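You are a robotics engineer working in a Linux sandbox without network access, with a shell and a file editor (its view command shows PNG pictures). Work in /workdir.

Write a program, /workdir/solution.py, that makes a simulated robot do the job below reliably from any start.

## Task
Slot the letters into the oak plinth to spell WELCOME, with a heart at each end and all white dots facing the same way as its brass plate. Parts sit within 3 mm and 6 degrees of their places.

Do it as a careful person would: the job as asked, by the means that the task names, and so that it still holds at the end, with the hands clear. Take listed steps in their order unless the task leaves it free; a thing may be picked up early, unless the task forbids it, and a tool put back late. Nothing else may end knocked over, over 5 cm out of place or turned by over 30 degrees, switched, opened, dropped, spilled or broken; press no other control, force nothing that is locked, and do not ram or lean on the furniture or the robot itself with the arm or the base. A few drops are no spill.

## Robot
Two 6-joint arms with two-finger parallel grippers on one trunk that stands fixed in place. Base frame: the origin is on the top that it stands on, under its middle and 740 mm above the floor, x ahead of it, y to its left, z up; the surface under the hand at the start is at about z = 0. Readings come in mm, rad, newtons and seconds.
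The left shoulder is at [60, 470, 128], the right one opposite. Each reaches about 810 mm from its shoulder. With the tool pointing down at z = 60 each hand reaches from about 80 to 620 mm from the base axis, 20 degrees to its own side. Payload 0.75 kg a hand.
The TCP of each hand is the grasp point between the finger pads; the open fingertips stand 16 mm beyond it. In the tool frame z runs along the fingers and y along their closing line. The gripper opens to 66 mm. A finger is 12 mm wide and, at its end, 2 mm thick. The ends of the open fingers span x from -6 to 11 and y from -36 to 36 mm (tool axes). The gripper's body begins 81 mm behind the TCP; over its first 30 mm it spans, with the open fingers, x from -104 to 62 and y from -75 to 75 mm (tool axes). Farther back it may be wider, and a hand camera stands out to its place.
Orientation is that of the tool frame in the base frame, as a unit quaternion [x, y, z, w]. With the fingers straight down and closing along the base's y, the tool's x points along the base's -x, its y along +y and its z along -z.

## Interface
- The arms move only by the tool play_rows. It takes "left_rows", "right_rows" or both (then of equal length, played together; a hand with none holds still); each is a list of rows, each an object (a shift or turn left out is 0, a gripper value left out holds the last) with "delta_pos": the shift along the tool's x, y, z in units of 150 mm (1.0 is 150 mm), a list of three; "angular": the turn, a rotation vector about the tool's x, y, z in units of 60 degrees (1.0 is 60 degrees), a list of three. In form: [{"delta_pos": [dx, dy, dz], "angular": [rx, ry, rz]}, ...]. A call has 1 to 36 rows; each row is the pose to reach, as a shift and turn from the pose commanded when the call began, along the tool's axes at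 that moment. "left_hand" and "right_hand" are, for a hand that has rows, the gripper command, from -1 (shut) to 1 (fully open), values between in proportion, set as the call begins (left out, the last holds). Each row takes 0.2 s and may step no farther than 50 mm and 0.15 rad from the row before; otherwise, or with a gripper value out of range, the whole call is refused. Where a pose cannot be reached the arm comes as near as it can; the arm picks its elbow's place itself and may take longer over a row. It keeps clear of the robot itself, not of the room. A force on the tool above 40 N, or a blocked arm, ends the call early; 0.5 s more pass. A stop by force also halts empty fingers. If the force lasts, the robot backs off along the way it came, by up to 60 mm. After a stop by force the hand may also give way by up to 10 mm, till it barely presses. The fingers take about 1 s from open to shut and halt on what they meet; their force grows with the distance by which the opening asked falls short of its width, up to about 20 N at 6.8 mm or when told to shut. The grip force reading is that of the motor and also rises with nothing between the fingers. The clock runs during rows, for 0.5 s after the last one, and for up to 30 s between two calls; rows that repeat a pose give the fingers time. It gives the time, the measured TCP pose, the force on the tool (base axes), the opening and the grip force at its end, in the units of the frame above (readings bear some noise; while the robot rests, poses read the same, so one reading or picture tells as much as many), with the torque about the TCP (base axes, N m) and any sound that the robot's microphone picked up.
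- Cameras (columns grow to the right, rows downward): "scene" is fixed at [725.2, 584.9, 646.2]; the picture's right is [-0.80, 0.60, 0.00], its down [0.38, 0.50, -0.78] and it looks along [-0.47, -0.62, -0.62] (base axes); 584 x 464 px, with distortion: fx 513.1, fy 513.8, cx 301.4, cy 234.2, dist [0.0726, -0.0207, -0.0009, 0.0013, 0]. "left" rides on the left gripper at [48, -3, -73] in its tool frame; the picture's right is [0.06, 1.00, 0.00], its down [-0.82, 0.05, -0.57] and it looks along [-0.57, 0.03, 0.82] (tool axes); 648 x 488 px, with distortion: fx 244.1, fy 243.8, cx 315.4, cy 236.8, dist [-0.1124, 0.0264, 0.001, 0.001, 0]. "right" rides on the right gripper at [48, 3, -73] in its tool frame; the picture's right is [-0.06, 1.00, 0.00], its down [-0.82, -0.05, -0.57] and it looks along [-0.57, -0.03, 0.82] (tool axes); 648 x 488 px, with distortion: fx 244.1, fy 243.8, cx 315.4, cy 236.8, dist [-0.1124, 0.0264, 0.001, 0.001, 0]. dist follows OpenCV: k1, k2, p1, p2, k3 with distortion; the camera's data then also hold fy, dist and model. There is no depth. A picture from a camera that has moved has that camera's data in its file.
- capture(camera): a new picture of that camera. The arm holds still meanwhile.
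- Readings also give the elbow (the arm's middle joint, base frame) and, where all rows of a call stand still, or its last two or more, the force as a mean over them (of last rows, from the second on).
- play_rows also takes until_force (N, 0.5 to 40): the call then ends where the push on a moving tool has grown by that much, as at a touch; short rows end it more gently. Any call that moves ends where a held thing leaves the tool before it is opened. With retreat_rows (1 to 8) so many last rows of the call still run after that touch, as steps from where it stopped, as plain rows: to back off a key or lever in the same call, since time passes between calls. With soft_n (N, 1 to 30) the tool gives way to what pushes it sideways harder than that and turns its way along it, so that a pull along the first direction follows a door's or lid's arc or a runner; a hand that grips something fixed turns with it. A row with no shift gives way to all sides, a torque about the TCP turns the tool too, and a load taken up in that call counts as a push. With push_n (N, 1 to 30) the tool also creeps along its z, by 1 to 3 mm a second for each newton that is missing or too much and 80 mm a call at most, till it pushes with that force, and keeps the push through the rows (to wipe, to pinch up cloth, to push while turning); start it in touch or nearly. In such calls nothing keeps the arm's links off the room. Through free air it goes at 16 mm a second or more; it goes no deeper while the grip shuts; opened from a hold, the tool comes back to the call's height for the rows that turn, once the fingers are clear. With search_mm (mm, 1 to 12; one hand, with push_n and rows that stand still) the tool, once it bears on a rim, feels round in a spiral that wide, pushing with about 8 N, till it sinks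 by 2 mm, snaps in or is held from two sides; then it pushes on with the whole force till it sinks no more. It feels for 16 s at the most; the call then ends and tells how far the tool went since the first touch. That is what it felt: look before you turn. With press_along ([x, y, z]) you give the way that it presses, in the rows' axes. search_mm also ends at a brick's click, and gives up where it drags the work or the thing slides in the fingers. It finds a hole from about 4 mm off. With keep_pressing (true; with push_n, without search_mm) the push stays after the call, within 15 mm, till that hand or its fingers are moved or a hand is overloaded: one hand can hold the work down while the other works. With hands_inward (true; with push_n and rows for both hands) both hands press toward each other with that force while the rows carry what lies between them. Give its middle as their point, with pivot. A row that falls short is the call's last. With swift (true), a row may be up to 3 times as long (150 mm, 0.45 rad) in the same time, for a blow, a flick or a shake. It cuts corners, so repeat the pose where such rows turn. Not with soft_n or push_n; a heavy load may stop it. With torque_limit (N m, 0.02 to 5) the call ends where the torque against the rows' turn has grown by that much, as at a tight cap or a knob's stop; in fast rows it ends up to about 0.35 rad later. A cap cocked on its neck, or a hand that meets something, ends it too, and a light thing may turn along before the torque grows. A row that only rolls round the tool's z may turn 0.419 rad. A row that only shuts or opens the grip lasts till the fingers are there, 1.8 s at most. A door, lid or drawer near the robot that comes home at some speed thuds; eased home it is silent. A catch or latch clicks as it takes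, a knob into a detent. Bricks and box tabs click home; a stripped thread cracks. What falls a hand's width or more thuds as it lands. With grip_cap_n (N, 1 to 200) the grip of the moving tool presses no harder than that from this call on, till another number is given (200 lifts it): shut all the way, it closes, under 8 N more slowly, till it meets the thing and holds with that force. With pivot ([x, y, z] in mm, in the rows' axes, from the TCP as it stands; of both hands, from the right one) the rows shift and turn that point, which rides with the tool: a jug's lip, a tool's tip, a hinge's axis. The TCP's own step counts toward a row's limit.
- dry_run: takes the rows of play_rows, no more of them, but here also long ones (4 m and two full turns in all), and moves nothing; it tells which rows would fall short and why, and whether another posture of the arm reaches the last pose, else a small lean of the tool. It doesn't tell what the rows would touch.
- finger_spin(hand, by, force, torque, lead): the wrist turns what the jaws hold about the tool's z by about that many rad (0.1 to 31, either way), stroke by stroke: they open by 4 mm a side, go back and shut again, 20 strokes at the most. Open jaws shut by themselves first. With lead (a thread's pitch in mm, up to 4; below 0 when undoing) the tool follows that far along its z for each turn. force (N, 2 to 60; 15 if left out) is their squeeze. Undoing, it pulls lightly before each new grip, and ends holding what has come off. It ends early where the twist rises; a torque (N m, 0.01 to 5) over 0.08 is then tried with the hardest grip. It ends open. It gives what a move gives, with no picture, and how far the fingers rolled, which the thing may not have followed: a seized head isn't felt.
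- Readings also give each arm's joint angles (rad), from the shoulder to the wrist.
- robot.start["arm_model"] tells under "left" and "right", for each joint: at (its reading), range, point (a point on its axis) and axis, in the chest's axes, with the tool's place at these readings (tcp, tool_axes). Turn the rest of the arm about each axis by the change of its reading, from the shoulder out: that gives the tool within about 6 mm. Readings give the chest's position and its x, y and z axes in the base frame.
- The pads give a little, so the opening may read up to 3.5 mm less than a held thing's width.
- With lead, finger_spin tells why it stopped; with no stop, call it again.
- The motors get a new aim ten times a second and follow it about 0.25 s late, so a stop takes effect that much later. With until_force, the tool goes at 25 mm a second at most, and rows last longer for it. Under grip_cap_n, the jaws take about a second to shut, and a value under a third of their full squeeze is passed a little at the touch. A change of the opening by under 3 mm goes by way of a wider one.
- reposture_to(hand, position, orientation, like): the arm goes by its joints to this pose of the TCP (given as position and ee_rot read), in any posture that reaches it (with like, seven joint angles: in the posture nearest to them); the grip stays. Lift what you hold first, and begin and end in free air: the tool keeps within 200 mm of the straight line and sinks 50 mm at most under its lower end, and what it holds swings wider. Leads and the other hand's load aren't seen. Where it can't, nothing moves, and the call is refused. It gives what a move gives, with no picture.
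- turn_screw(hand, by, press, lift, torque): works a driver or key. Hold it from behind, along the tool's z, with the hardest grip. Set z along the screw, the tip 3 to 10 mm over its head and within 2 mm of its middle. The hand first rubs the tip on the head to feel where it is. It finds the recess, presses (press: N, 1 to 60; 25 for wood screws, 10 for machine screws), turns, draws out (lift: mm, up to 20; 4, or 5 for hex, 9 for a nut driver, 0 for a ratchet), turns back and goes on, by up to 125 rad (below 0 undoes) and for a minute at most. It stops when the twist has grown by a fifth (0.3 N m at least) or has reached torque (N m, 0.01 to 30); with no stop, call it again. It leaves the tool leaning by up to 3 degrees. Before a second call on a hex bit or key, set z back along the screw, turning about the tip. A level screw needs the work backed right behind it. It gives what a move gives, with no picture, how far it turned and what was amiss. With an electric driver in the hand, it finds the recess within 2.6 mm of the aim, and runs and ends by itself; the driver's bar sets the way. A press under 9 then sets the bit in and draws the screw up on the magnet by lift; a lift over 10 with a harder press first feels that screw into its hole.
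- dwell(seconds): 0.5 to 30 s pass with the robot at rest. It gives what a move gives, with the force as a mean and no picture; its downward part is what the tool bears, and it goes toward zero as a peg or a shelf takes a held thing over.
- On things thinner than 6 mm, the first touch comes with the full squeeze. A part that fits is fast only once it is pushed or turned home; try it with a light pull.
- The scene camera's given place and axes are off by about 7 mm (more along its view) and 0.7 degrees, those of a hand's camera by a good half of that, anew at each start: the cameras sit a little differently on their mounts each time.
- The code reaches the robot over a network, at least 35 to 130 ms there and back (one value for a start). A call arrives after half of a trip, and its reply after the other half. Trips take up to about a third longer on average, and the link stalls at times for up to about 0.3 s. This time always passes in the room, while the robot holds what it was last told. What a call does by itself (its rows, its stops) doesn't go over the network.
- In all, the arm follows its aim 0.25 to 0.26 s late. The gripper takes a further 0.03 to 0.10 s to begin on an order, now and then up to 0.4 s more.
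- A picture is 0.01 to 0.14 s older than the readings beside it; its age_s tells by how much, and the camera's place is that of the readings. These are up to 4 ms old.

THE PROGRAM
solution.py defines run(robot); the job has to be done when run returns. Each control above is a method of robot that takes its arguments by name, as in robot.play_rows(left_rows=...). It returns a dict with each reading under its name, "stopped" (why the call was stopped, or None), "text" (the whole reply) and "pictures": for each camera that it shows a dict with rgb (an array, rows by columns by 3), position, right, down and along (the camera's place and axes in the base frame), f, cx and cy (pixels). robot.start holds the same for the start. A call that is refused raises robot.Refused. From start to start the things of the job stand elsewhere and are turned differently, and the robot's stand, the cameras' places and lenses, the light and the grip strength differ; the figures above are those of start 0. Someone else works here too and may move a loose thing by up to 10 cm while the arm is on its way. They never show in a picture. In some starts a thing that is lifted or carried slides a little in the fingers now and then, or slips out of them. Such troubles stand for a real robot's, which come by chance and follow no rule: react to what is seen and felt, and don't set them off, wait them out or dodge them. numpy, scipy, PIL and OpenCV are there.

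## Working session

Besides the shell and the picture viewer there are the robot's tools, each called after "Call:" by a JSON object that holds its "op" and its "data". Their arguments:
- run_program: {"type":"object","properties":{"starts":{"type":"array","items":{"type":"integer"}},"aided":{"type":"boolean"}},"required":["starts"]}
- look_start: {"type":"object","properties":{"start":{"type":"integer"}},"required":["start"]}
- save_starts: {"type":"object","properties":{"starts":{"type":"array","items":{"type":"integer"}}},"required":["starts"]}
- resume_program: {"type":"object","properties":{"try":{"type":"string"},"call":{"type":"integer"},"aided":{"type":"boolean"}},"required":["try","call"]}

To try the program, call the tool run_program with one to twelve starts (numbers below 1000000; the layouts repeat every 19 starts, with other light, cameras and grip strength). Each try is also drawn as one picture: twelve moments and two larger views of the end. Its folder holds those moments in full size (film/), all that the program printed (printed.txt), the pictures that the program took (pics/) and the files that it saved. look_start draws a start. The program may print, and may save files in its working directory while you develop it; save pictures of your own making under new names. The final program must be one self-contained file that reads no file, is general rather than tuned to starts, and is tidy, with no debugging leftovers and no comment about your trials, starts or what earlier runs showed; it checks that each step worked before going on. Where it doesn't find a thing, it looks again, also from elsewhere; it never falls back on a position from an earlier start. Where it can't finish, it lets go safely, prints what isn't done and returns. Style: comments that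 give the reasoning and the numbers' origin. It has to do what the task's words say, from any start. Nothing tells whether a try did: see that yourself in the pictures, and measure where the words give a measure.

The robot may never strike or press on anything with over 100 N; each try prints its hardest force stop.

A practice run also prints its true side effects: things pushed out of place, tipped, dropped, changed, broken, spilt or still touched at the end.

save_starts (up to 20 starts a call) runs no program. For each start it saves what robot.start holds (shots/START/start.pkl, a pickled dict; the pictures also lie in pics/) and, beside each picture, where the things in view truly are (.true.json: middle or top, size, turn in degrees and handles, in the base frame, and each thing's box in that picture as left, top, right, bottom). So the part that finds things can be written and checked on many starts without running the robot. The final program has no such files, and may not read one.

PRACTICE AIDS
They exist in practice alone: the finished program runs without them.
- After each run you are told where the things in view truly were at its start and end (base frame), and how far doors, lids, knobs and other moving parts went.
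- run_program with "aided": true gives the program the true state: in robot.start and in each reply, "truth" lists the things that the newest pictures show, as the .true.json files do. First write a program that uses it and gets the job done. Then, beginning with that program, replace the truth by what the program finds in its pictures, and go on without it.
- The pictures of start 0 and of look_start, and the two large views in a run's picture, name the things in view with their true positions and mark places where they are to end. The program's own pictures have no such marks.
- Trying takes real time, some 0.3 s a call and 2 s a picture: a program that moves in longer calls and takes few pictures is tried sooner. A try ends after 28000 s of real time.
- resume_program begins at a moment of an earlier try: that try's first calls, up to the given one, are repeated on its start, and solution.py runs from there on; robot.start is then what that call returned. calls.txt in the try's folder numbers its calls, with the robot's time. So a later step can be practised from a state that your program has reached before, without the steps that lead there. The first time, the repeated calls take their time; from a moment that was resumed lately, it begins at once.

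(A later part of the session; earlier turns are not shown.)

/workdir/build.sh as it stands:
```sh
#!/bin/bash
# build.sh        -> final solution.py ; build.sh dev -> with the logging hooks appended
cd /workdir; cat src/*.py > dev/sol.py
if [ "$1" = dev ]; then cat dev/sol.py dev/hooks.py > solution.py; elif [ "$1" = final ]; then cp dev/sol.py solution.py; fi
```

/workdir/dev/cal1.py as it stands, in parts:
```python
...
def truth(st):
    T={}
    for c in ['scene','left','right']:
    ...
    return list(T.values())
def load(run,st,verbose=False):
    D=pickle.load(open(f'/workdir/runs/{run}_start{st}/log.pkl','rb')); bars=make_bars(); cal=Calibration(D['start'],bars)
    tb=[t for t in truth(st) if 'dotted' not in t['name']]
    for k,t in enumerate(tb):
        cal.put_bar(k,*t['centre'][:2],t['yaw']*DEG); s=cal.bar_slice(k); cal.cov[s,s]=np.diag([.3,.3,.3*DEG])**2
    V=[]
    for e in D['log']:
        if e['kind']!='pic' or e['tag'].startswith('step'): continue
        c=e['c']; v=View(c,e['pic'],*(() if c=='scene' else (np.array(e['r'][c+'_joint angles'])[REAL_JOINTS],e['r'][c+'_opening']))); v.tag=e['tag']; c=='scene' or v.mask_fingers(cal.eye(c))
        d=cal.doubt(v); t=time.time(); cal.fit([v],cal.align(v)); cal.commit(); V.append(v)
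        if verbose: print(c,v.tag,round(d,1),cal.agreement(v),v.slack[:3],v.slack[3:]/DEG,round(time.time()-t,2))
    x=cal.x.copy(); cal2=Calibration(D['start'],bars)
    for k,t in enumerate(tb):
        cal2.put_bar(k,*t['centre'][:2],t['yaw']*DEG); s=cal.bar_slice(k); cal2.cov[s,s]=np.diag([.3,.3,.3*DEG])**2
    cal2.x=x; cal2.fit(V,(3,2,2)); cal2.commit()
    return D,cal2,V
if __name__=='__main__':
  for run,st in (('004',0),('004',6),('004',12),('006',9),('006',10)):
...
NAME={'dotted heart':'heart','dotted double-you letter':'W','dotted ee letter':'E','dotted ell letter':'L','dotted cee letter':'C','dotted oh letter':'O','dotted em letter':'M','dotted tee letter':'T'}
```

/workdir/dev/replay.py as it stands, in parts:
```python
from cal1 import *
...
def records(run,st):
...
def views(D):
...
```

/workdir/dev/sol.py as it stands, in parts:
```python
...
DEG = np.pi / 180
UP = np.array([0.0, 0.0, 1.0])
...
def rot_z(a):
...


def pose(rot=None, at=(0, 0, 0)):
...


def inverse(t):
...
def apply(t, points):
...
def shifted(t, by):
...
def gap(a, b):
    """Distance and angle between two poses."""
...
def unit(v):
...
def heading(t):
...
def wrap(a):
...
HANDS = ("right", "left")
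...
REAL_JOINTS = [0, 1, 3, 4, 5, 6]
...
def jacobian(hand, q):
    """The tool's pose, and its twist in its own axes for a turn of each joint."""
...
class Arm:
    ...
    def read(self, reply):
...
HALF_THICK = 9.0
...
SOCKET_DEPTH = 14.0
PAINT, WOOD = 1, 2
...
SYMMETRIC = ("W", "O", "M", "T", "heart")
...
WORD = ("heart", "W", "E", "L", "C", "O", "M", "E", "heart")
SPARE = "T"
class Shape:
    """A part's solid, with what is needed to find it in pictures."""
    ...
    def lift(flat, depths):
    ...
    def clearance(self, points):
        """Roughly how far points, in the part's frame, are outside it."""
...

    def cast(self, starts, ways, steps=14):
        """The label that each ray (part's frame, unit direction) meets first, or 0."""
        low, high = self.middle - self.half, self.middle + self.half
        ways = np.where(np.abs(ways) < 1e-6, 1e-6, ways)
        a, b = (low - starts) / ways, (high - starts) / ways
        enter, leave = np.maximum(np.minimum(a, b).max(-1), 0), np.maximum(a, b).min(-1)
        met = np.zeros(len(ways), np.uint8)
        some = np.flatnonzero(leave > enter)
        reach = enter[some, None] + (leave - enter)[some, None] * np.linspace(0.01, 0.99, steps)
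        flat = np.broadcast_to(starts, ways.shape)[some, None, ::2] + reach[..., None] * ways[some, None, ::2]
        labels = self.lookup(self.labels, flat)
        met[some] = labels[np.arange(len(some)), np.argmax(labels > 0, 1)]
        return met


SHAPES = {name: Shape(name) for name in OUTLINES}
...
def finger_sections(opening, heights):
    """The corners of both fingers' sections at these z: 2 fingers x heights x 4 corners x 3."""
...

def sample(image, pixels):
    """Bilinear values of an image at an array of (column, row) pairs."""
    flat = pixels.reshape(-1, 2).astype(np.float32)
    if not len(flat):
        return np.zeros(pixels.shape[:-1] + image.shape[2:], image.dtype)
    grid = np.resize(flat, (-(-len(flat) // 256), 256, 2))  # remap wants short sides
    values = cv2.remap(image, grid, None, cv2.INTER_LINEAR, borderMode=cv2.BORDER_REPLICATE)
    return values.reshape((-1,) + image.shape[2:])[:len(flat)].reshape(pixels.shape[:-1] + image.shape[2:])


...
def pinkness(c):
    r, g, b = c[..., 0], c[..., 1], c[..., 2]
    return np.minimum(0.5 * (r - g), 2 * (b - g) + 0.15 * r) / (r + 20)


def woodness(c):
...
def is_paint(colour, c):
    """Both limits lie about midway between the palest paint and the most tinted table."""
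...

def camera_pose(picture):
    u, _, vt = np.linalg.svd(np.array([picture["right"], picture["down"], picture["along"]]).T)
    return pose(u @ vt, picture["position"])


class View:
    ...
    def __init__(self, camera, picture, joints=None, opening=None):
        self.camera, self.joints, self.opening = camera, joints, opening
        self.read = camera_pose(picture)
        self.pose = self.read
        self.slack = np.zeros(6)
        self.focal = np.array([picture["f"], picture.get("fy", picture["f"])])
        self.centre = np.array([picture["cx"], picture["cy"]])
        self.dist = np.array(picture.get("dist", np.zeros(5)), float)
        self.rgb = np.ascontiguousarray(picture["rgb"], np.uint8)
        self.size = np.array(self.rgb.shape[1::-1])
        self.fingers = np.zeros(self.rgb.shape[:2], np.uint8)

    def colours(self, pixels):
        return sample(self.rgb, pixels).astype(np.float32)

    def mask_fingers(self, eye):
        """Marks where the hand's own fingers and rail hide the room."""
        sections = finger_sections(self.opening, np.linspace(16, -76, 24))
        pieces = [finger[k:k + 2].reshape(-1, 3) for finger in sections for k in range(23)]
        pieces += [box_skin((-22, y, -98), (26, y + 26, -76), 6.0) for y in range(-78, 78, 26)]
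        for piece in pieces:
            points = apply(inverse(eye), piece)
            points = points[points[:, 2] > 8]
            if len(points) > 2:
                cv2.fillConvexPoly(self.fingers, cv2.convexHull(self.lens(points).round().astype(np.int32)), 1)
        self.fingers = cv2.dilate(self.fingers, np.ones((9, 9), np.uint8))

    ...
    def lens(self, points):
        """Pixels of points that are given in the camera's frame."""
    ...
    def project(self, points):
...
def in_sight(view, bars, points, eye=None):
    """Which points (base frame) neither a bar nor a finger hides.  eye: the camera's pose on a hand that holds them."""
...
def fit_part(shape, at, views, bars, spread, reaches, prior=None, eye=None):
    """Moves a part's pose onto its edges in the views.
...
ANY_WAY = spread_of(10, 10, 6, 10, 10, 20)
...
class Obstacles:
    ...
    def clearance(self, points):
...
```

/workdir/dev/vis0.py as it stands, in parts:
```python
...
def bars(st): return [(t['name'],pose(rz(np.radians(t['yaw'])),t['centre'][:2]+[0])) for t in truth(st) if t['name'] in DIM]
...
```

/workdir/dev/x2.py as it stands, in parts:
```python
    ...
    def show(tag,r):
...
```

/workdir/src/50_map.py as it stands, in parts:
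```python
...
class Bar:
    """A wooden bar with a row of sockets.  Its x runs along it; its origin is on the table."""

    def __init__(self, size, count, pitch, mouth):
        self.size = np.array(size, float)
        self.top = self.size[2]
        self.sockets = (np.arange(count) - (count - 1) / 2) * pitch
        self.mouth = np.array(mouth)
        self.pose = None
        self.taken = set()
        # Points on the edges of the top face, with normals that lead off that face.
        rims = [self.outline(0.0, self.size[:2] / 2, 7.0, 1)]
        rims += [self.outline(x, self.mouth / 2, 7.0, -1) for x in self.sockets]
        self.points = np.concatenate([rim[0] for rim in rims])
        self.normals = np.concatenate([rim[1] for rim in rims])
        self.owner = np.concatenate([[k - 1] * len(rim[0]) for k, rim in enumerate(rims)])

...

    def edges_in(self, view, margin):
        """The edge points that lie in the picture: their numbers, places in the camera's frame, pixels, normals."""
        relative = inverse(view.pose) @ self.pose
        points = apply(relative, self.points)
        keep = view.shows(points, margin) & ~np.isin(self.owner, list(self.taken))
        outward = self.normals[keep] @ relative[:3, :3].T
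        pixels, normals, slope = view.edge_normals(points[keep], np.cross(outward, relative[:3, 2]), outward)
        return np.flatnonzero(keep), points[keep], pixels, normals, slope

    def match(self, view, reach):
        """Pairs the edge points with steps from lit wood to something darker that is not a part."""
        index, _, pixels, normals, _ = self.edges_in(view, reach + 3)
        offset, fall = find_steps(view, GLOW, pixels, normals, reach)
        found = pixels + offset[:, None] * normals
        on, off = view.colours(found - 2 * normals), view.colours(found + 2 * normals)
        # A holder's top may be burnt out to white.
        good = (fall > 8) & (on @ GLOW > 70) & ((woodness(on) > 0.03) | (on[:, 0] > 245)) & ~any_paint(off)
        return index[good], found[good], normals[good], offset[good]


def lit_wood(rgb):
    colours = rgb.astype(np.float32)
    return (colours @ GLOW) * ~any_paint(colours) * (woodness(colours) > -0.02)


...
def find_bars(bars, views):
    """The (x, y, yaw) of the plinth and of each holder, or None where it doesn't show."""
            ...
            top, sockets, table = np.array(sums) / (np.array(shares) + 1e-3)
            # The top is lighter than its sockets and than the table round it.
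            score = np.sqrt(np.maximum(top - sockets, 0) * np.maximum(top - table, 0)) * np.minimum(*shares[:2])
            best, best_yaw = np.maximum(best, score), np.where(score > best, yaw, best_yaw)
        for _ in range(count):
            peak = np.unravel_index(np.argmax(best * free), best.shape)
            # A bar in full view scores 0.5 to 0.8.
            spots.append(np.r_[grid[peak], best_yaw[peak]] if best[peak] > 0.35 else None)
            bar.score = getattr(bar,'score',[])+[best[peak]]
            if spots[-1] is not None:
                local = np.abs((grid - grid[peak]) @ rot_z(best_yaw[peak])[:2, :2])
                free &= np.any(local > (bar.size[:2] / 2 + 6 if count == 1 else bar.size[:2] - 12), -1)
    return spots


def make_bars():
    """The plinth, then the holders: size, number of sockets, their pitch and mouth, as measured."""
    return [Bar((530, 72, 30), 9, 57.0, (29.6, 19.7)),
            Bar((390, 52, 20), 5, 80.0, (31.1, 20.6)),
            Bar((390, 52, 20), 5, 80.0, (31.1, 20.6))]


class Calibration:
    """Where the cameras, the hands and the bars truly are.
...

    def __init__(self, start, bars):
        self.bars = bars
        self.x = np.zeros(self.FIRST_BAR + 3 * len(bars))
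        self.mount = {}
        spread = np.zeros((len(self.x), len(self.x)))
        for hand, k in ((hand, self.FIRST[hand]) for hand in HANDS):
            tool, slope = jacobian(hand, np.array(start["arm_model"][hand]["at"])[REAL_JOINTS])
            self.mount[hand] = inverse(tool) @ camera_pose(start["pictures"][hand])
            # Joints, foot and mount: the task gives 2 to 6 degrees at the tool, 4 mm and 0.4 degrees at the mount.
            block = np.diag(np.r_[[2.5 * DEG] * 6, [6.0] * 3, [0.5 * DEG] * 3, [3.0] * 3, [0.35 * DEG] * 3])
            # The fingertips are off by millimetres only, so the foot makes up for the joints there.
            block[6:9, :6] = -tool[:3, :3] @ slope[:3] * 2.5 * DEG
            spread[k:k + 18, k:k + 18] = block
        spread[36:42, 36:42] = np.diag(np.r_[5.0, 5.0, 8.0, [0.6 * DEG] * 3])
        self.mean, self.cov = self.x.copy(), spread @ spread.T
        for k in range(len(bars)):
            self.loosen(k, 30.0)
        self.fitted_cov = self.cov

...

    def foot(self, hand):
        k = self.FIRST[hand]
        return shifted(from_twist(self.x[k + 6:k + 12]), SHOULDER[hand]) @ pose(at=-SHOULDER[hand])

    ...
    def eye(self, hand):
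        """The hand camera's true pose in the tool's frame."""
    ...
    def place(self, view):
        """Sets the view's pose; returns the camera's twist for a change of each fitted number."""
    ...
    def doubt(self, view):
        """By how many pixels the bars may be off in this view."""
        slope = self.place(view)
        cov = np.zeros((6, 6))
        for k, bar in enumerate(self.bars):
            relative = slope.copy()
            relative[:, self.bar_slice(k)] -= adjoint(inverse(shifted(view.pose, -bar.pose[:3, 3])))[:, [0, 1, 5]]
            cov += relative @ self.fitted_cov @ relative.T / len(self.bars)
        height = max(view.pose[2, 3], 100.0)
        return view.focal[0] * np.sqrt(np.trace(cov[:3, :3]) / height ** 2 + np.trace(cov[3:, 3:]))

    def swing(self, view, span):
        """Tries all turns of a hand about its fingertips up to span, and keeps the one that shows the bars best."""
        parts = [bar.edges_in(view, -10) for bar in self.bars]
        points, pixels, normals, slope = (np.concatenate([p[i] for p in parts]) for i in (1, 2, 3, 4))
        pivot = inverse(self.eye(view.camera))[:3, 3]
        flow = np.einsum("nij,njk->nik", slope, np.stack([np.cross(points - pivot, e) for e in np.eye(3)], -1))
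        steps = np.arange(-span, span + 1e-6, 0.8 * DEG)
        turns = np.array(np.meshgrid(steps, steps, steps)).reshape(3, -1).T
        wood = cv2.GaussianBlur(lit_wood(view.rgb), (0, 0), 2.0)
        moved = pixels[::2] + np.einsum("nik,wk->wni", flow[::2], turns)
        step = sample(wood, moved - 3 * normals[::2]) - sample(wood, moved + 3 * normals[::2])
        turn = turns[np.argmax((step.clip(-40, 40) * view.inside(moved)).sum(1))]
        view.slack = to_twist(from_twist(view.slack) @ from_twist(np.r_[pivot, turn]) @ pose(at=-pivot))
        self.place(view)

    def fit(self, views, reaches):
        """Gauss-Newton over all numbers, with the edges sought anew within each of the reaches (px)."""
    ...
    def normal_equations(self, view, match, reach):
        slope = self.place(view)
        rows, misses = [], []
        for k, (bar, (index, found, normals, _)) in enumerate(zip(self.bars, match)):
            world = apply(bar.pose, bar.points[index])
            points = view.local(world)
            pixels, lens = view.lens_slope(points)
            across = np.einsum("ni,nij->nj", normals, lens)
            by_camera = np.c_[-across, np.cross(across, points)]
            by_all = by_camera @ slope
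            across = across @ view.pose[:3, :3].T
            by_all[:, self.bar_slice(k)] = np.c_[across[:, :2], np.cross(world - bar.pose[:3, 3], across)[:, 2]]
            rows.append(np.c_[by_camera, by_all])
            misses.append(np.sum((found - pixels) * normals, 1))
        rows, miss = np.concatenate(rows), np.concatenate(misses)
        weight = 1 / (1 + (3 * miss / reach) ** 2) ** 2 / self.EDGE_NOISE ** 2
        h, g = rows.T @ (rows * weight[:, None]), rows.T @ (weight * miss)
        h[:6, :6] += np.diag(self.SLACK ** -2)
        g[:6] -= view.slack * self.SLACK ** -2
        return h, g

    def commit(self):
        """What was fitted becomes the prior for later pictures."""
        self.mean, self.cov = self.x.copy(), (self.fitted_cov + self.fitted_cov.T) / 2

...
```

```bash
cd /workdir; python - <<'EOF'
s=open('src/50_map.py').read()
s=s.replace("            bar.score = getattr(bar,'score',[])+[best[peak]]\n","")
s=s.replace('''    def __init__(self, size, count, pitch, mouth):
        self.size''','''    def __init__(self, number, size, count, pitch, mouth):
        self.number = number
        self.size''')
s=s.replace("[Bar((530","[Bar(0, (530").replace("""            Bar((390, 52, 20), 5, 80.0, (31.1, 20.6)),
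            Bar((390""","""            Bar(1, (390, 52, 20), 5, 80.0, (31.1, 20.6)),
            Bar(2, (390""")
s=s.replace('''    def edges_in(self''','''    def box(self):
        return shifted(self.pose, UP * self.top / 2), self.size / 2

    def seat(self, k):
        """The pose of a part that sits in socket k."""
        return self.pose @ pose(at=(self.sockets[k], 0, self.top - SOCKET_DEPTH))

    def edges_in(self''')
a=s.index("    def __init__(self, start, bars):"); b=s.index("    def foot(self, hand):")
s=s[:a]+'''    def __init__(self, start):
        self.bars = []
        self.x = np.zeros(self.FIRST_BAR + 9)
        self.mount = {}
        spread = np.eye(len(self.x))
        # The task gives 2 to 6 degrees at the tool; nearly all of it arises in the wrist.
        joints = np.array([1.2, 0.7, 0.7, 2.8, 2.8, 2.8]) * DEG
        for hand, k in ((hand, self.FIRST[hand]) for hand in HANDS):
            tool, slope = jacobian(hand, np.array(start["arm_model"][hand]["at"])[REAL_JOINTS])
            self.mount[hand] = inverse(tool) @ camera_pose(start["pictures"][hand])
            # Joints, foot and mount; the task gives about 4 mm and 0.4 degrees for the mount.
            block = np.diag(np.r_[joints, [6.0] * 3, [0.5 * DEG] * 3, [3.0] * 3, [0.35 * DEG] * 3])
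            # The fingertips are off by millimetres only, so the foot makes up for the joints there.
            block[6:9, :6] = -tool[:3, :3] @ slope[:3] * joints
            spread[k:k + 18, k:k + 18] = block
        spread[36:42, 36:42] = np.diag(np.r_[6.0, 6.0, 10.0, [0.8 * DEG] * 3])
        self.first_cov = spread @ spread.T
        self.mean, self.cov = self.x.copy(), self.first_cov.copy()

    def bar_slice(self, bar):
        return slice(self.FIRST_BAR + 3 * bar.number, self.FIRST_BAR + 3 * bar.number + 3)

    def loosen(self, bar, by):
        """The bar may have moved by so many mm, at its middle or at its ends."""
        s = self.bar_slice(bar)
        self.cov[s, s] += np.diag([by, by, by / 250]) ** 2

    def put_bar(self, bar, spot, doubt):
        self.x[self.bar_slice(bar)] = self.mean[self.bar_slice(bar)] = spot
        self.loosen(bar, doubt)
        if bar not in self.bars:
            self.bars.append(bar)
        self.place_bars()

    def place_bars(self):
        for bar in self.bars:
            x, y, yaw = self.x[self.bar_slice(bar)]
            bar.pose = pose(rot_z(yaw), (x, y, 0))

    def reopen(self):
        """Forgets what single views have taught, before all of them are fitted at once."""
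        self.cov = self.first_cov.copy()
        self.mean[:self.FIRST_BAR] = 0
        for bar in self.bars:
            self.loosen(bar, 100.0)

'''+s[b:]
s=s.replace('''        for k, bar in enumerate(self.bars):
            relative = slope.copy()
            relative[:, self.bar_slice(k)] -=''','''        for bar in self.bars:
            relative = slope.copy()
            relative[:, self.bar_slice(bar)] -=''').replace("relative @ self.fitted_cov @ relative.T","relative @ self.cov @ relative.T")
s=s.replace('''        """Tries all turns of a hand about its fingertips up to span, and keeps the one that shows the bars best."""''','''        """Tries all turns of a view up to span, and keeps the one that shows the bars best."""''')
s=s.replace("pivot = inverse(self.eye(view.camera))[:3, 3]","pivot = np.zeros(3) if view.camera == \"scene\" else inverse(self.eye(view.camera))[:3, 3]")
s=s.replace("steps = np.arange(-span, span + 1e-6, 0.8 * DEG)","steps = np.arange(-span, span + 1e-6, 3.4 / view.focal[0])")
s=s.replace('''                for k, bar in enumerate(self.bars):
                    x, y, yaw = self.x[self.bar_slice(k)]
                    bar.pose = pose(rot_z(yaw), (x, y, 0))
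        self.fitted_cov = np.linalg.inv(info)
        for view in views:
            self.place(view)
''','''                self.place_bars()
        for view in views:
            self.place(view)
        return np.linalg.inv(info)
''')
s=s.replace("for k, (bar, (index, found, normals, _)) in enumerate(zip(self.bars, match)):","for bar, (index, found, normals, _) in zip(self.bars, match):").replace("by_all[:, self.bar_slice(k)]","by_all[:, self.bar_slice(bar)]")
a=s.index("    def commit(self):")
s=s[:a]+'''    def commit(self, cov):
        """What was fitted becomes the prior for later pictures."""
        self.mean, self.cov = self.x.copy(), (cov + cov.T) / 2

    def absorb(self, view, seed=False):
        """Brings a new view into line with the bars and learns from it, unless they then fail to agree with it."""
        doubt = self.doubt(view)
        if sum(len(bar.edges_in(view, 6)[0]) for bar in self.bars) < 30:
            return False
        if doubt > 5 and not seed:
            self.swing(view, min(2.0 * doubt, 46) / view.focal[0])
        cov = self.fit([view], (8, 8, 5, 3, 2) if doubt > 2.5 else (4, 2))
        found, sought = np.sum([bar.agreement(view) for bar in self.bars], 0)
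        view.note = (round(doubt,1), found, sought)
        if found > 0.4 * sought:
            self.commit(cov)
            return True
        self.x, view.slack = self.mean.copy(), np.zeros(6)
        self.place_bars()
        self.place(view)
        return False


'''
s=s.replace('''        return index[good], found[good], normals[good], offset[good]

''','''        return index[good], found[good], normals[good], offset[good]

    def agreement(self, view):
        """How many edge points are found where they should be, and how many are in the picture."""
        return np.sum(np.abs(self.match(view, 3)[3]) < 1), len(self.edges_in(view, 6)[0])

''')
open('src/50_map.py','w').write(s)
EOF
./build.sh; cd dev; python - <<'EOF'
s=open('cal1.py').read()
a=s.index("def load("); b=s.index("NAME=")
open('cal1.py','w').write(s[:a]+s[b:])
EOF
cat > fc.py <<'EOF'
from replay import *
def calibrate(D,V,verbose=False):
    cal=Calibration(D['start']); bars=make_bars()
    for v in V:
        if v.camera!='scene': v.mask_fingers(cal.eye(v.camera))
    for b,s in zip(bars,find_bars(bars,V[:1])):
        if s is not None: cal.put_bar(b,s,25)
    ok=[cal.absorb(v,v is V[0]) for v in V]
    if verbose: print(' '.join(f"{v.camera[0]}{'' if o else '!'}{getattr(v,'note',(0,0,0))[0]}:{getattr(v,'note',(0,0,0))[1]}/{getattr(v,'note',(0,0,0))[2]}" for v,o in zip(V,ok)))
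    sp=find_bars(bars,[v for v,o in zip(V,ok) if o])
    for b,s in zip(bars,sp): cal.put_bar(b,s,5)
    for v in V:
        if v.camera!='scene': v.fingers[:]=0; v.mask_fingers(cal.eye(v.camera))
    cal.reopen(); cal.commit(cal.fit(V,(6,4,3,2)))
    return cal,bars
if __name__=='__main__':
  for st in (19,21,22,23,24,25,26,29,30,33):
    D=records('010',st); V=views(D); t=time.time(); cal,bars=calibrate(D,V,True)
    tb=[t for t in truth(st) if 'dotted' not in t['name']]
    print(st,round(time.time()-t,1),[ (min((b.pose[:2,3]-c['centre'][:2] for c in tb),key=np.linalg.norm)).round(1) for b in bars], [round(np.divide(*np.sum([b.agreement(v) for v in V],0)),2) for b in bars])
    for v in V: v.labels=None
    pickle.dump((cal,bars,V),open(f'/tmp/cal{st}.pkl','wb'))
EOF
python fc.py
```

```text
s505.1:643/684 r27.6:556/569 r8.2:348/362 r5.1:401/419 r2.8:188/188 r2.7:323/368 r2.7:277/326 r1.8:478/510 r1.6:423/453 r2.2:596/680 r2.0:522/676 l26.3:586/628 l8.2:465/494 l5.1:278/282 l2.7:290/319 l2.8:202/231 l2.6:313/345 l1.8:235/235 l1.6:352/362 l2.4:571/669 l2.1:523/674
19 9.3 [array([-1.6,  5.3]), array([1.5, 3.7]), array([-4.5,  3.5])] [np.float64(0.95), np.float64(0.84), np.float64(0.93)]
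s834.2:626/684 r28.4:489/579 r8.1:323/368 r5.1:355/380 r3.2:218/260 r2.8:317/350 r2.8:276/306 r1.9:457/533 r1.6:369/440 r2.3:559/669
21 9.2 [array([7.6, 1.2]), array([7.6, 1.8]), array([7.4, 0.9])] [np.float64(0.99), np.float64(0.87), np.float64(0.83)]
s746.6:591/684 r28.0:500/528 r8.2:298/298 r5.2:335/338 r2.8:197/197 r2.8:356/393 r2.5:390/453 r1.8:370/427 r1.5:335/361 r2.0:563/604 r1.8:576/613 l25.9:569/669 l7.9:378/422 l5.0:298/298 l2.6:325/425 l2.7:247/248 l2.5:256/256 l1.9:307/326 l1.7:461/485 l2.5:468/651 l2.2:427/456
22 9.9 [array([ 0.8, -1.4]), array([-1. ,  0.7]), array([3. , 0.7])] [np.float64(0.97), np.float64(0.75), np.float64(0.96)]
s830.4:590/684 r28.9:555/588 r7.8:374/388 r5.0:389/394 r2.6:246/266 r2.6:336/355
23 7.8 [array([0.3, 7.2]), array([1. , 6.3]), array([-0.5,  5.6])] [np.float64(1.0), np.float64(0.9), np.float64(0.85)]
s683.6:636/684 r27.9:453/489 r8.3:276/308 r5.1:417/453 r2.9:127/128 r2.7:399/433 r2.5:420/518 r1.9:388/426 r1.5:273/316 r2.2:564/637 r1.8:419/599 l26.0:555/684 l8.1:454/482 l5.1:222/236 l3.1:381/408 l3.3:143/159 l2.9:349/396 l2.0:161/231 l1.8:328/405 l2.9:509/671 l2.4:507/675
24 9.4 [array([2.8, 0.5]), array([4.1, 0.5]), array([2.3, 0.9])] [np.float64(0.94), np.float64(0.8), np.float64(0.81)]
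s578.6:668/684 r27.6:520/531 r8.2:328/338 r5.0:422/439 r2.8:153/153 r2.8:420/443 r2.6:402/473 r1.8:335/422 r1.6:340/360 r2.2:612/662 r1.8:462/619 l26.3:638/675 l8.0:509/534 l5.0:248/249 l2.8:370/391 l3.0:137/154 l2.9:211/223 l1.9:244/290 l1.8:498/500 l2.5:599/684 l2.3:523/672
25 9.0 [array([ 1.9, -0.8]), array([ 1.6, -0.4]), array([ 3.8, -0.9])] [np.float64(0.96), np.float64(0.85), np.float64(0.94)]
s659.1:664/684 r28.0:488/503 r8.1:331/336 r5.0:402/412 r2.7:135/135 r2.8:382/403 r2.5:375/410 r1.8:464/492 r1.5:346/379 r2.1:603/653 r1.8:526/649 l26.0:596/649 l8.1:493/522 l5.0:235/235 l2.7:322/357 l2.9:164/164 l2.7:299/319 l1.8:205/217 l1.6:372/383 l2.5:539/663 l2.2:529/684
26 8.5 [array([3.3, 2.2]), array([5. , 1.8]), array([2.7, 1.6])] [np.float64(0.96), np.float64(0.84), np.float64(0.94)]
s598.9:664/684 r27.3:486/501 r8.3:320/322 r5.0:414/429 r2.8:127/127 r2.7:411/449 r2.5:384/442 r1.8:415/447 r1.5:369/386 r2.1:627/651 r1.8:494/631 l26.4:592/629 l8.1:525/577 l5.0:205/205 l2.7:320/345 l3.1:142/156 l2.7:190/200 l1.9:201/202 l1.7:458/458 l2.5:579/677 l2.3:494/680
29 9.2 [array([-0.8,  1.1]), array([1. , 0.1]), array([-0.7, -0.5])] [np.float64(0.96), np.float64(0.81), np.float64(0.95)]
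s689.3:621/662 r27.5:544/597 r8.1:270/325 r5.0:404/415 r2.8:176/203 r2.7:376/397 r2.5:314/342 r1.7:368/417 r1.5:346/391 r2.2:579/669 r1.8:556/665 l26.2:548/621 l7.9:434/466 l4.9:328/342 l2.5:307/354 l2.6:191/206 l2.5:165/185 l1.8:335/469 l1.6:489/573 l2.3:479/684 l2.1:433/537
30 10.3 [array([1.5, 0.1]), array([3.6, 1.2]), array([0.3, 1.8])] [np.float64(0.92), np.float64(0.82), np.float64(0.84)]
s518.0:587/684 r28.3:520/568 r8.3:253/288 r5.3:273/279 r3.2:256/287 r3.1:315/363 r2.7:484/508 r1.9:293/332 r1.6:376/404 r2.3:424/584
33 8.6 [array([ 5.5, -4.8]), array([ 6.4, -4.8]), array([ 5.3, -5.4])] [np.float64(0.96), np.float64(0.85), np.float64(0.76)]
```

```bash
cd /workdir/dev; python - <<'EOF'
from replay import *
ims=[]
for st,k in ((19,2),(21,4),(22,5),(23,4),(24,7),(25,5),(26,14),(29,5),(30,7),(33,5)):
    cal,bars,V=pickle.load(open(f'/tmp/cal{st}.pkl','rb')); v=V[k]
    c=cv2.GaussianBlur(v.rgb.astype(np.float32),(0,0),0.7)
    L=np.zeros_like(v.rgb); L[woodness(c)>.15]=(0,140,255); L[is_paint('green',c)]=(0,255,0); L[is_paint('pink',c)]=(255,0,255)
    ims.append(np.hstack([v.rgb[:250,84:564,::-1],L[:250,84:564]]))
cv2.imwrite('/workdir/v/a.png',np.vstack([np.hstack(ims[i:i+2]) for i in range(0,10,2)]))
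EOF
```

```text
(no output)
```

View /workdir/v/a.png

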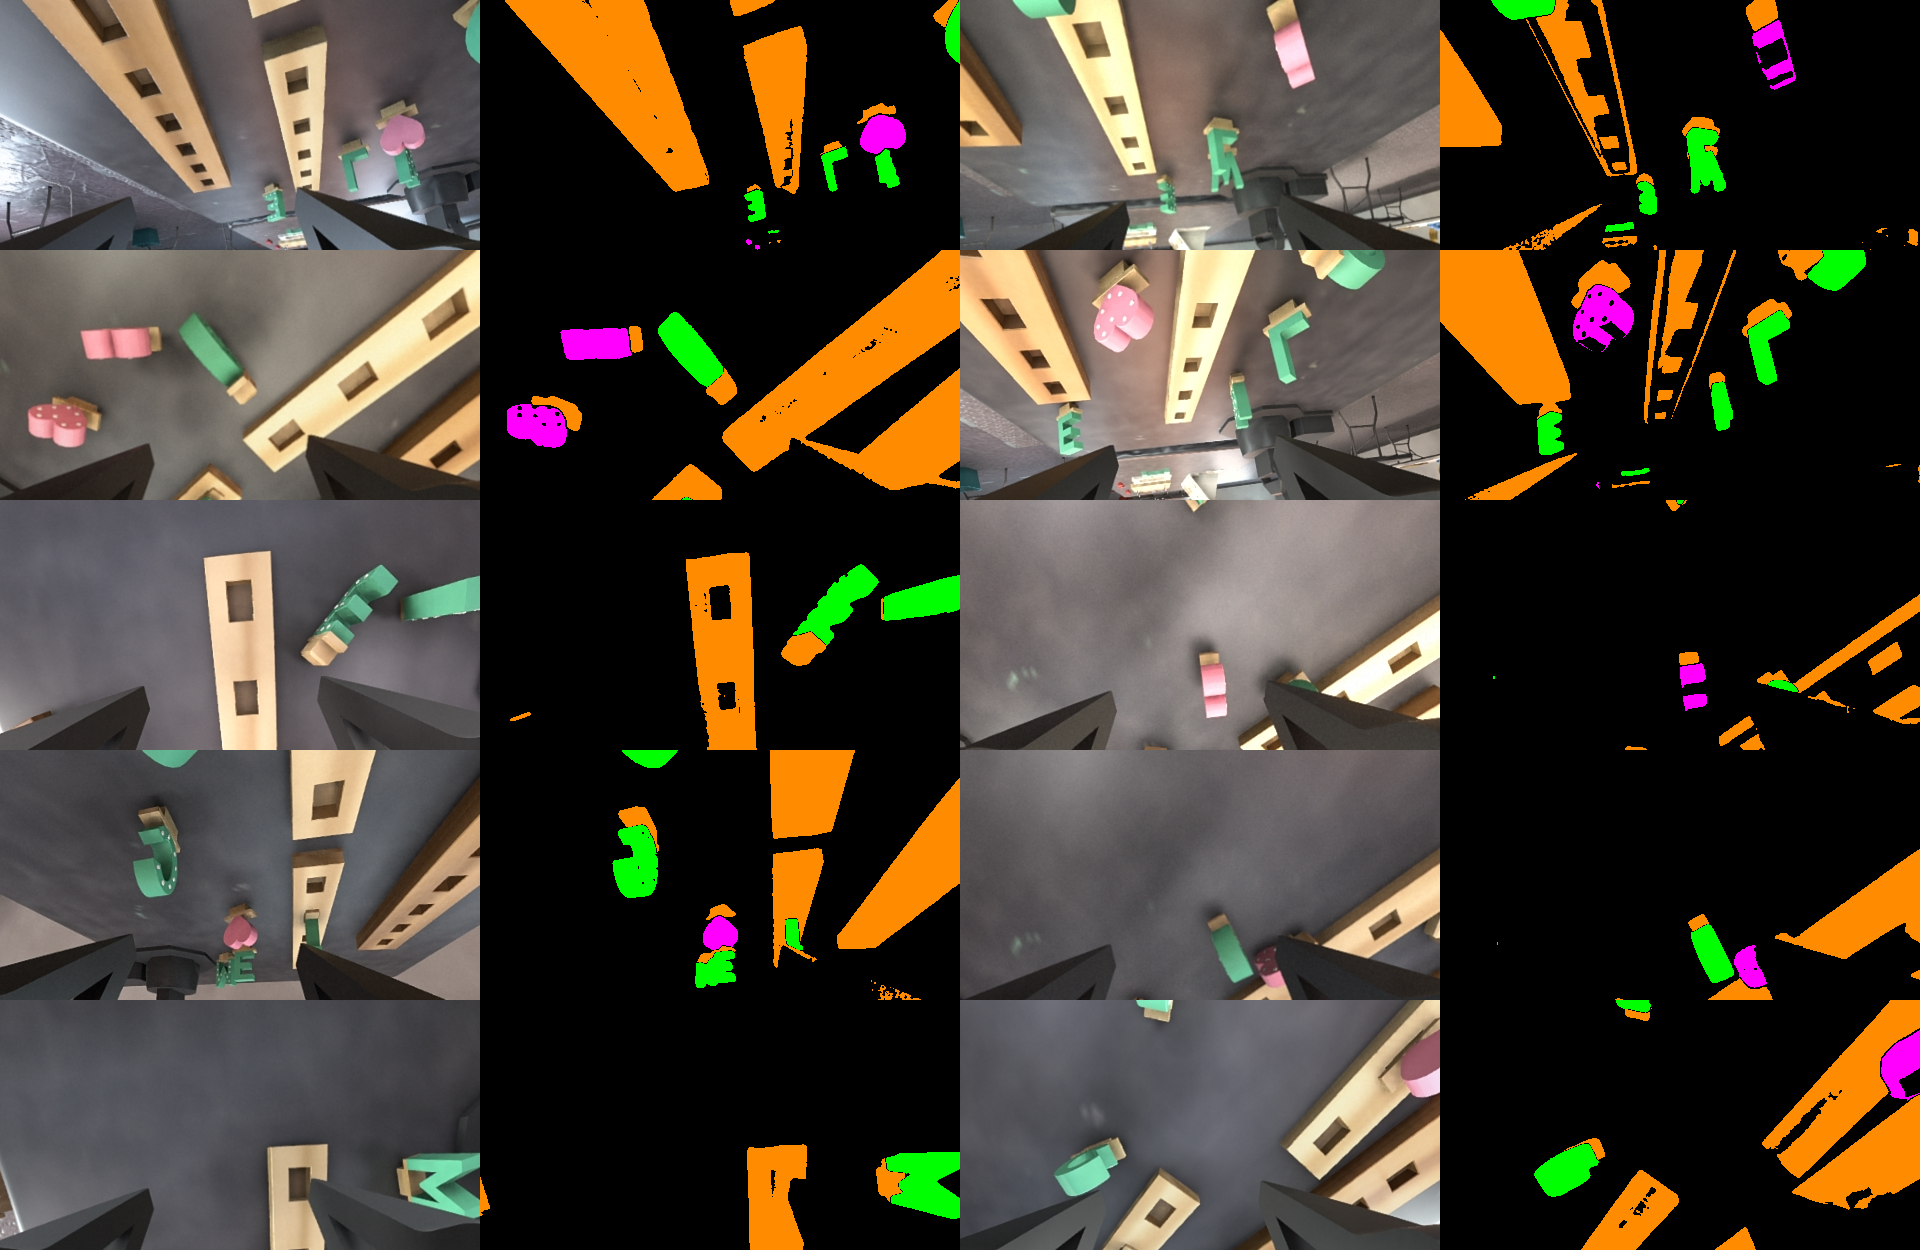

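```bash
cd /workdir; python - <<'EOF'
s=open('src/40_view.py').read()
s=s.replace('''    return np.minimum(0.5 * (r - g), 2 * (b - g) + 0.15 * r) / (r + 20)
''','''    # Where the red is clipped, lit pink pales; only its blue still tells it from lit wood.
    clipped = (r > 238) * np.minimum(r - g - 4, 4 * (b - g) + 8) / 100
    return np.maximum(np.minimum(0.5 * (r - g), 2 * (b - g) + 0.15 * r) / (r + 20), clipped)
''')
s=s.replace('''def sample(image, pixels):
    """Bilinear values of an image at an array of (column, row) pairs."""''','''def sample(image, pixels, blend=cv2.INTER_LINEAR):
    """The values of an image at an array of (column, row) pairs."""''').replace("cv2.remap(image, grid, None, cv2.INTER_LINEAR,","cv2.remap(image, grid, None, blend,")
s=s.replace('''        self.fingers = np.zeros(self.rgb.shape[:2], np.uint8)

''','''        self.fingers = np.zeros(self.rgb.shape[:2], np.uint8)
        smooth = cv2.GaussianBlur(self.rgb.astype(np.float32), (0, 0), 0.7)
        self.kinds = (WOODEN * (woodness(smooth) > 0.1)).astype(np.uint8)
        for colour, kind in PAINTED.items():
            paint = is_paint(colour, smooth).astype(np.uint8)
            # The white dots count as paint.
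            dots = cv2.morphologyEx(paint, cv2.MORPH_CLOSE, cv2.getStructuringElement(cv2.MORPH_ELLIPSE, (9, 9)))
            around = cv2.blur(smooth.min(2) * paint, (11, 11)) / (cv2.blur(paint.astype(np.float32), (11, 11)) + 1e-3)
            self.kinds[(paint > 0) | (dots > 0) & (smooth.min(2) > 1.15 * around) & (self.kinds == 0)] = kind

    def kind_at(self, pixels):
        return sample(self.kinds, pixels, cv2.INTER_NEAREST)

''')
s=s.replace('''def camera_pose(''','''WOODEN, PAINTED = 1, {"green": 2, "pink": 3}


def camera_pose(''')
s=s.replace('''        sections = finger_sections(self.opening, np.linspace(16, -76, 24))
''','''        self.fingers[:] = 0
        sections = finger_sections(self.opening, np.linspace(16, -76, 24))
''')
open('src/40_view.py','w').write(s)
EOF
cat > src/65_parts.py <<'EOF'
# ---------------------------------------------------------------------------
# Finding the parts
# ---------------------------------------------------------------------------

class Part:
    """A letter or heart at a pose."""

    def __init__(self, shape, at):
        self.shape, self.pose = shape, at
        # How surely the dots are on the face that the pose has in front; a lopsided letter shows it by its form.
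        self.sure = 0.0 if shape.name in SYMMETRIC else np.inf

    def middle(self):
        return apply(self.pose, self.shape.middle)

    def box(self):
        return self.pose @ pose(at=self.shape.middle), self.shape.half

    def hides(self, eye, points):
        """Which points (base frame) it hides from an eye."""
        to_part = inverse(self.pose)
        start, ends = apply(to_part, eye), apply(to_part, points)
        return self.shape.cast(ends, unit(start - ends)) > 0

    def look_for_dots(self, view, bars, others):
        """Weighs what a view shows of the dots, and turns the pose round if they are on its back."""
        eye = view.pose[:3, 3]
        side = np.sign(apply(inverse(self.pose), eye)[1])
        points = apply(self.pose, Shape.lift(self.shape.face_points, [side * HALF_THICK]))
        # A dot is 4 mm wide, and must cover some pixels in both directions.
        slant = side * unit(eye - points[0]) @ self.pose[:3, 1]
        width = 4 * slant * view.focal[0] / np.linalg.norm(eye - points[0])
        seen = in_sight(view, bars, points)
        if width < 1.3 or slant < 0.3 or seen.mean() < 0.5:
            return
        for part in others:
            seen &= ~part.hides(eye, points)
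        colours = view.colours(view.project(points[seen]))
        if seen.mean() < 0.5 or is_paint(self.shape.colour, colours).mean() < 0.6:
            return
        # The paint's weakest colour is as strong as the rest on a dot.  Shadows leave that ratio alone.
        weak, strong = colours.T[[0, 1] if self.shape.colour == "green" else [1, 0]]
        white = (weak + 3) / (strong + 3)
        spots = (np.percentile(white, 94) - np.median(white)) / (1.001 - min(np.median(white), 1))
        self.notes = getattr(self, 'notes', []) + [(side, spots, width, slant, seen.mean(), np.median(strong))]
        self.sure += -side * np.clip((spots - 0.2) / 0.1, -1, 1) * min(width / 3, 1) ** 2 * seen.mean()


def nearest_views(views, bars, at, count):
    """The views that show a place (a small cloud of points) best, from ways that differ."""
    middle = at.mean(0)
    ways = unit(np.array([view.pose[:3, 3] for view in views]) - middle)
    worth = np.array([in_sight(view, bars, at).mean() * view.focal[0] / np.linalg.norm(view.pose[:3, 3] - middle)
                      for view in views])
    chosen = []
    while len(chosen) < count and worth.max() > 0.12:
        chosen.append(int(np.argmax(worth)))
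        worth *= 1 - 0.6 * np.maximum(ways @ ways[chosen[-1]], 0) ** 8
        worth[chosen[-1]] = 0
    return [views[k] for k in chosen]


def carve(views, bars, points, kinds):
    """For each kind of paint, the share of the views that show it at each point; 0 where they can't tell its depth."""
    hits, ways = np.zeros((len(kinds), len(points)), np.float32), np.zeros((len(kinds), len(points), 3), np.float32)
    misses = np.zeros(len(points), np.float32)
    alive = np.arange(len(points))
    for view in views:
        some = alive[in_sight(view, bars, points[alive])]
        local = view.local(points[some])
        kind = view.kind_at(view.lens(local))
        weight = np.minimum(view.focal[0] / np.linalg.norm(local, axis=1), 1)
        misses[some] += weight * (kind <= WOODEN)
        for k, wanted in enumerate(kinds):
            hit = kind == wanted
            hits[k, some[hit]] += weight[hit]
            ways[k, some[hit]] += weight[hit, None] * unit(local[hit]) @ view.pose[:3, :3].T
        alive = alive[misses[alive] < 1.5 + hits[:, alive].max(0)]
    # Rays that run within 12 degrees of one another leave the depth open.
    crossed = np.linalg.norm(ways, axis=-1) < 0.98 * hits
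    return crossed * hits / (hits + misses + 0.2)


def likeness(shape, at, views, bars):
    """The area (mm2) of paint and wood that the views show where this pose has them, less twice the area
    where they show the table; and the share of its paint that they confirm."""
    score, confirmed, paint = 0.0, 0.0, 1e-6
    corners = apply(at, shape.hull_points)
    for view in views:
        outline = view.project(corners)
        depth = np.linalg.norm(view.local(corners.mean(0)))
        low, high = np.maximum(outline.min(0), 0), np.minimum(outline.max(0), view.size - 1)
        stride = max(1.5 * view.focal[0] / depth, 1.0)
        pixels = np.stack(np.meshgrid(*[np.arange(a, b, stride) for a, b in zip(low, high)]), -1).reshape(-1, 2)
        if len(pixels) < 10:
            continue
        relative = inverse(at) @ view.pose
        rays = view.rays(pixels)
        label, reach = shape.cast(relative[:3, 3], rays @ relative[:3, :3].T, depth=True)
        met = label > 0
        label, pixels = label[met], pixels[met]
        seen = in_sight(view, bars, apply(view.pose, rays[met] * reach[met, None]))
        label, kind = label[seen], view.kind_at(pixels[seen])
        area = (stride * depth / view.focal[0]) ** 2 * min(view.focal[0] / depth, 1)
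        right = np.sum((label == PAINT) & (kind == PAINTED[shape.colour]))
        wrong = np.sum((label == PAINT) & (kind <= WOODEN))
        score += area * (right - 2 * wrong + np.sum((label == WOOD) * np.select([kind == WOODEN, kind == 0], [1, -1], -0.5)))
        confirmed, paint = confirmed + area * right, paint + area * (right + wrong)
    return score / max(len(views), 1), confirmed / paint


def guesses(shapes, poses_of, solid, corner, cell, shifts, count):
    """The best poses of the shapes by how much of their paint lies in a carved volume.

    poses_of(shape) lists poses about the volume's middle; each is tried at all shifts (in cells).
    """
    strides = np.array(solid.strides) // solid.itemsize
    middle = corner + cell * (np.array(solid.shape) // 2) * [1, 1, 0]
    found = []
    for shape in shapes:
        poses = poses_of(shape)
        points = np.einsum("pij,nj->pni", poses[:, :3, :3], shape.paint_points) + poses[:, None, :3, 3]
        cells = np.round((points + middle - corner) / cell).astype(int) @ strides
        scores = np.array([solid.take(cells + shift @ strides, mode="clip").sum(1) for shift in shifts])
        best, kept = scores.max(0), []
        for k in np.argsort(-best):
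            at = shifted(poses[k], middle + cell * shifts[scores[:, k].argmax()])
            twins = [at, at @ pose(rot_z(np.pi))][:1 + (shape.name in SYMMETRIC)]
            if all(gap(twin, earlier)[1] > 35 * DEG for twin in twins for earlier in kept):
                kept.append(at)
                found.append((best[k] * 0.97 ** len(kept), shape, at))
                if len(kept) == count:
                    break
    return [guess[1:] for guess in sorted(found, key=lambda guess: -guess[0])[:count]]


def resting_poses(shape):
    poses = np.array([pose(rot_z(yaw)) @ rest for rest in shape.rests for yaw in np.arange(0, 360, 15) * DEG])
    poses[:, :2, 3] -= (poses[:, :3, :3] @ shape.paint_points.mean(0) + poses[:, :3, 3])[:, :2]
    return poses


def tumbled_poses(shape):
    """Poses turned every way, for a part that leans on something."""
    poses = np.array([pose(rot) for rot in Rotation.random(1500, np.random.default_rng(0)).as_matrix()])
    poses[:, :2, 3] = -(poses[:, :3, :3] @ shape.paint_points.mean(0))[:, :2]
    poses[:, 2, 3] = -(poses[:, 2, :3] @ shape.hull_points.T).min(1)
    return poses


def identify(views, bars, known, shapes, seed):
    """The part that best explains the paint round a seed, or None."""
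    cell = 4.0
    corner = np.r_[seed[:2] - 22 * cell, 0.0]
    points = corner + cell * np.moveaxis(np.indices((45, 45, 34)), 0, -1)
    views = nearest_views(views, bars, seed + 25 * np.r_[np.eye(3), -np.eye(3)], 8)
    share = carve(views, bars, points.reshape(-1, 3), [PAINTED[shapes[0].colour]]).reshape(points.shape[:3])
    for part in known:
        share[part.shape.clearance(apply(inverse(part.pose), points)) < 1] = 0
    solid = (4 * share - 2.6).clip(-1.2, 1).astype(np.float32)
    shifts = np.array([(x, y, z) for x in range(-5, 6) for y in range(-5, 6) for z in (0, 2, 4) if x * x + y * y < 30])
    best = (0.0, 0.0, None)
    for poses_of, shifts, count in ((resting_poses, shifts, 10), (tumbled_poses, shifts[(shifts % 2 == 0).all(1)], 14)):
        for shape, at in guesses(shapes, poses_of, solid, corner, cell, shifts, count):
            at, rim = fit_part(shape, at, views[:5], bars, ANY_WAY, (8, 5, 3))
            score, confirmed = likeness(shape, at, views, bars)
            if DEBUG: print('   ', shape.name, at[:3, 3].round(), at[2, :3].round(2), round(rim, 2), round(score), round(confirmed, 2))
            if confirmed > 0.8 and rim > 0.35 and score > best[0]:
                best = (score, confirmed, Part(shape, at))
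        if best[1] > 0.92:
            break
    if best[2]:
        best[2].pose, best[2].rim = fit_part(best[2].shape, best[2].pose, views, bars, ANY_WAY, (3, 2, 2))
        best[2].q = best[:2]
    return best[2]

DEBUG = False
def find_parts(views, bars, known):
    """The parts, other than the known ones, that the views show."""
    cell = 8.0
    points = np.array([-40, -664, 4]) + cell * np.moveaxis(np.indices((102, 167, 12)), 0, -1)
    found = []
    for colour, share in zip(PAINTED, carve(views, bars, points.reshape(-1, 3), list(PAINTED.values()))):
        spots = points.reshape(-1, 3)[share > 0.7]
        while True:
            parts = known + found
            for part in parts:
                spots = spots[part.shape.clearance(apply(inverse(part.pose), spots)) > 7]
            names = [name for name in SHAPES if SHAPES[name].colour == colour
                     and (WORD + (SPARE,)).count(name) > sum(part.shape.name == name for part in parts)]
            near = np.linalg.norm(spots[:, None] - spots, axis=-1) < 30
            # The smallest part fills 30 cells.
            if not names or not len(spots) or near.sum(1).max() < 10:
                break
            cluster = near[near.sum(1).argmax()]
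            part = identify(views, bars, parts, [SHAPES[name] for name in names], spots[cluster].mean(0))
            if DEBUG: print('seed', spots[cluster].mean(0), cluster.sum(), part and part.shape.name)
            if part:
                found.append(part)
            else:
                spots = spots[~cluster]
    return found


EOF
python - <<'EOF'
s=open('/workdir/src/30_shapes.py').read()
s=s.replace('''    def cast(self, starts, ways, steps=14):
        """The label that each ray (part's frame, unit direction) meets first, or 0."""''','''    def cast(self, starts, ways, depth=False):
        """The label that each ray (part's frame, unit direction) meets first, or 0; with depth, also how far it runs."""''')
s=s.replace("np.linspace(0.01, 0.99, steps)","np.linspace(0.01, 0.99, 14)")
s=s.replace('''        met[some] = labels[np.arange(len(some)), np.argmax(labels > 0, 1)]
        return met
''','''        first = np.arange(len(some)), np.argmax(labels > 0, 1)
        met[some], enter[some] = labels[first], reach[first]
        return (met, enter) if depth else met
''')
open('/workdir/src/30_shapes.py','w').write(s)
EOF
./build.sh; cd dev; sed -i 's/v.fingers\[:\]=0; //; /v.labels=None/d' fc.py; sed -i 's/for st in (19,21,22,23,24,25,26,29,30,33):/for st in (19,22,24,25,26,29,30):/; s/calibrate(D,V,True)/calibrate(D,V)/' fc.py; python fc.py >/dev/null; cat > fp.py <<'EOF'
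from replay import *
import sol
def report(st,parts,cal):
    T=[t for t in truth(st) if 'dotted' in t['name']]; tb=[t for t in truth(st) if 'oak' in t['name']][0]; off=np.r_[cal.bars[0].pose[:2,3]-tb['centre'][:2],0]
    for t in T:
        c=[p for p in parts if np.linalg.norm(p.middle()-off-t['centre'])<25]
        if not c: print('  MISSING',t['name'],t['centre']); continue
        p=c[0]; up=p.pose[2,2]>.9
        print('  ',p.shape.name.ljust(5),'' if p.shape.name==NAME[t['name']] else 'WRONG',(p.middle()-off-t['centre']).round(1),'yaw',round(wrap(heading(p.pose)-t['yaw']*DEG)/DEG,1) if up else '-',p.pose[2,:3].round(2),'low',apply(p.pose,p.shape.hull_points)[:,2].min().round(1),'rim',round(p.rim,2),np.round(p.q,2),'sure',round(p.sure,1))
if __name__=='__main__':
  for st in map(int,sys.argv[1:]):
    cal,bars,V=pickle.load(open(f'/tmp/cal{st}.pkl','rb')); t=time.time(); V=[v for v in V if v.camera!='scene']
    parts=find_parts(V,bars,[]); print(st,len(parts),round(time.time()-t,1))
    for p in parts:
        for v in V: p.look_for_dots(v,bars,[o for o in parts if o is not p])
    report(st,parts,cal); pickle.dump(parts,open(f'/tmp/parts{st}.pkl','wb'))
EOF
python fp.py 22 24
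```

```text
22 10 7.7
   heart  [-0.3  2.7  0.1] yaw -179.9 [0.   0.01 1.  ] low -0.3 rim 0.88 [1881.84    0.96] sure -1.1
   W      [2.5 0.7 0.2] yaw 179.9 [-0. -0.  1.] low 0.7 rim 0.94 [1803.74    0.98] sure -0.4
   E      [-2.9  1.7  0.8] yaw - [-0.01  1.    0.01] low 0.3 rim 0.83 [2531.81    0.99] sure inf
   L      [ 1.3  3.1 -0.6] yaw -0.5 [ 0.   -0.01  1.  ] low -0.1 rim 0.98 [1655.42    0.99] sure inf
   C      [-0.7  1.9 -0.6] yaw -0.1 [-0.01 -0.    1.  ] low 5.8 rim 0.85 [1424.96    0.98] sure inf
   O      [0.7 2.8 0.5] yaw - [ 1.    0.01 -0.04] low 0.1 rim 0.91 [2817.88    0.99] sure 1.8
   M      [-1.9  2.8 -0.6] yaw 179.2 [ 0. -0.  1.] low -0.2 rim 0.91 [3178.2     0.99] sure -1.0
   E      [3.1 2.  0.2] yaw - [0.01 1.   0.01] low -0.2 rim 0.85 [2434.73    0.99] sure inf
   heart  [0.4 3.  0.4] yaw 179.2 [0.01 0.   1.  ] low 0.0 rim 0.81 [903.16   0.94] sure -0.4
   T      [-1.4  1.8 -0. ] yaw -0.3 [ 0. -0.  1.] low 6.4 rim 0.85 [1736.67    0.97] sure 0.6
24 10 8.0
   heart  [ 0.8 -0.   0.4] yaw 179.8 [0.01 0.01 1.  ] low -0.0 rim 0.9 [1229.99    0.97] sure -1.3
   W      [-1.5 -0.7  0.2] yaw - [ 1.   -0.01  0.03] low 0.3 rim 0.86 [1768.31    0.98] sure 2.1
   E      [1.2 0.8 0.8] yaw - [ 1.    0.01 -0.08] low 0.4 rim 0.73 [2456.2     0.99] sure inf
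   L      [-0.1 -0.2  0.6] yaw - [-0.01  1.    0.  ] low 0.5 rim 0.9 [1899.49    1.  ] sure inf
   C      [ 0.9  0.3 -0.8] yaw 0.1 [-0.01  0.    1.  ] low -0.3 rim 0.92 [2126.09    0.99] sure inf
   O      [ 0.  -0.4 -0.4] yaw -179.6 [-0.  0.  1.] low 0.1 rim 0.9 [2510.72    0.99] sure -0.7
   M      [ 1.7 -0.7 -0.4] yaw -179.7 [ 0. -0.  1.] low 0.0 rim 0.82 [3820.75    0.99] sure -0.6
   E      [-0.1 -0.7 -0.4] yaw -0.1 [-0.01 -0.    1.  ] low 0.0 rim 0.87 [2141.21    0.99] sure inf
   heart  [-0.3  1.1  0.5] yaw -0.4 [ 0.01 -0.01  1.  ] low 6.0 rim 0.73 [1045.42    0.87] sure 0.0
   T      [ 0.8  0.1 -0.4] yaw 0.4 [-0. -0.  1.] low 6.1 rim 0.93 [1504.99    0.97] sure 0.5
```

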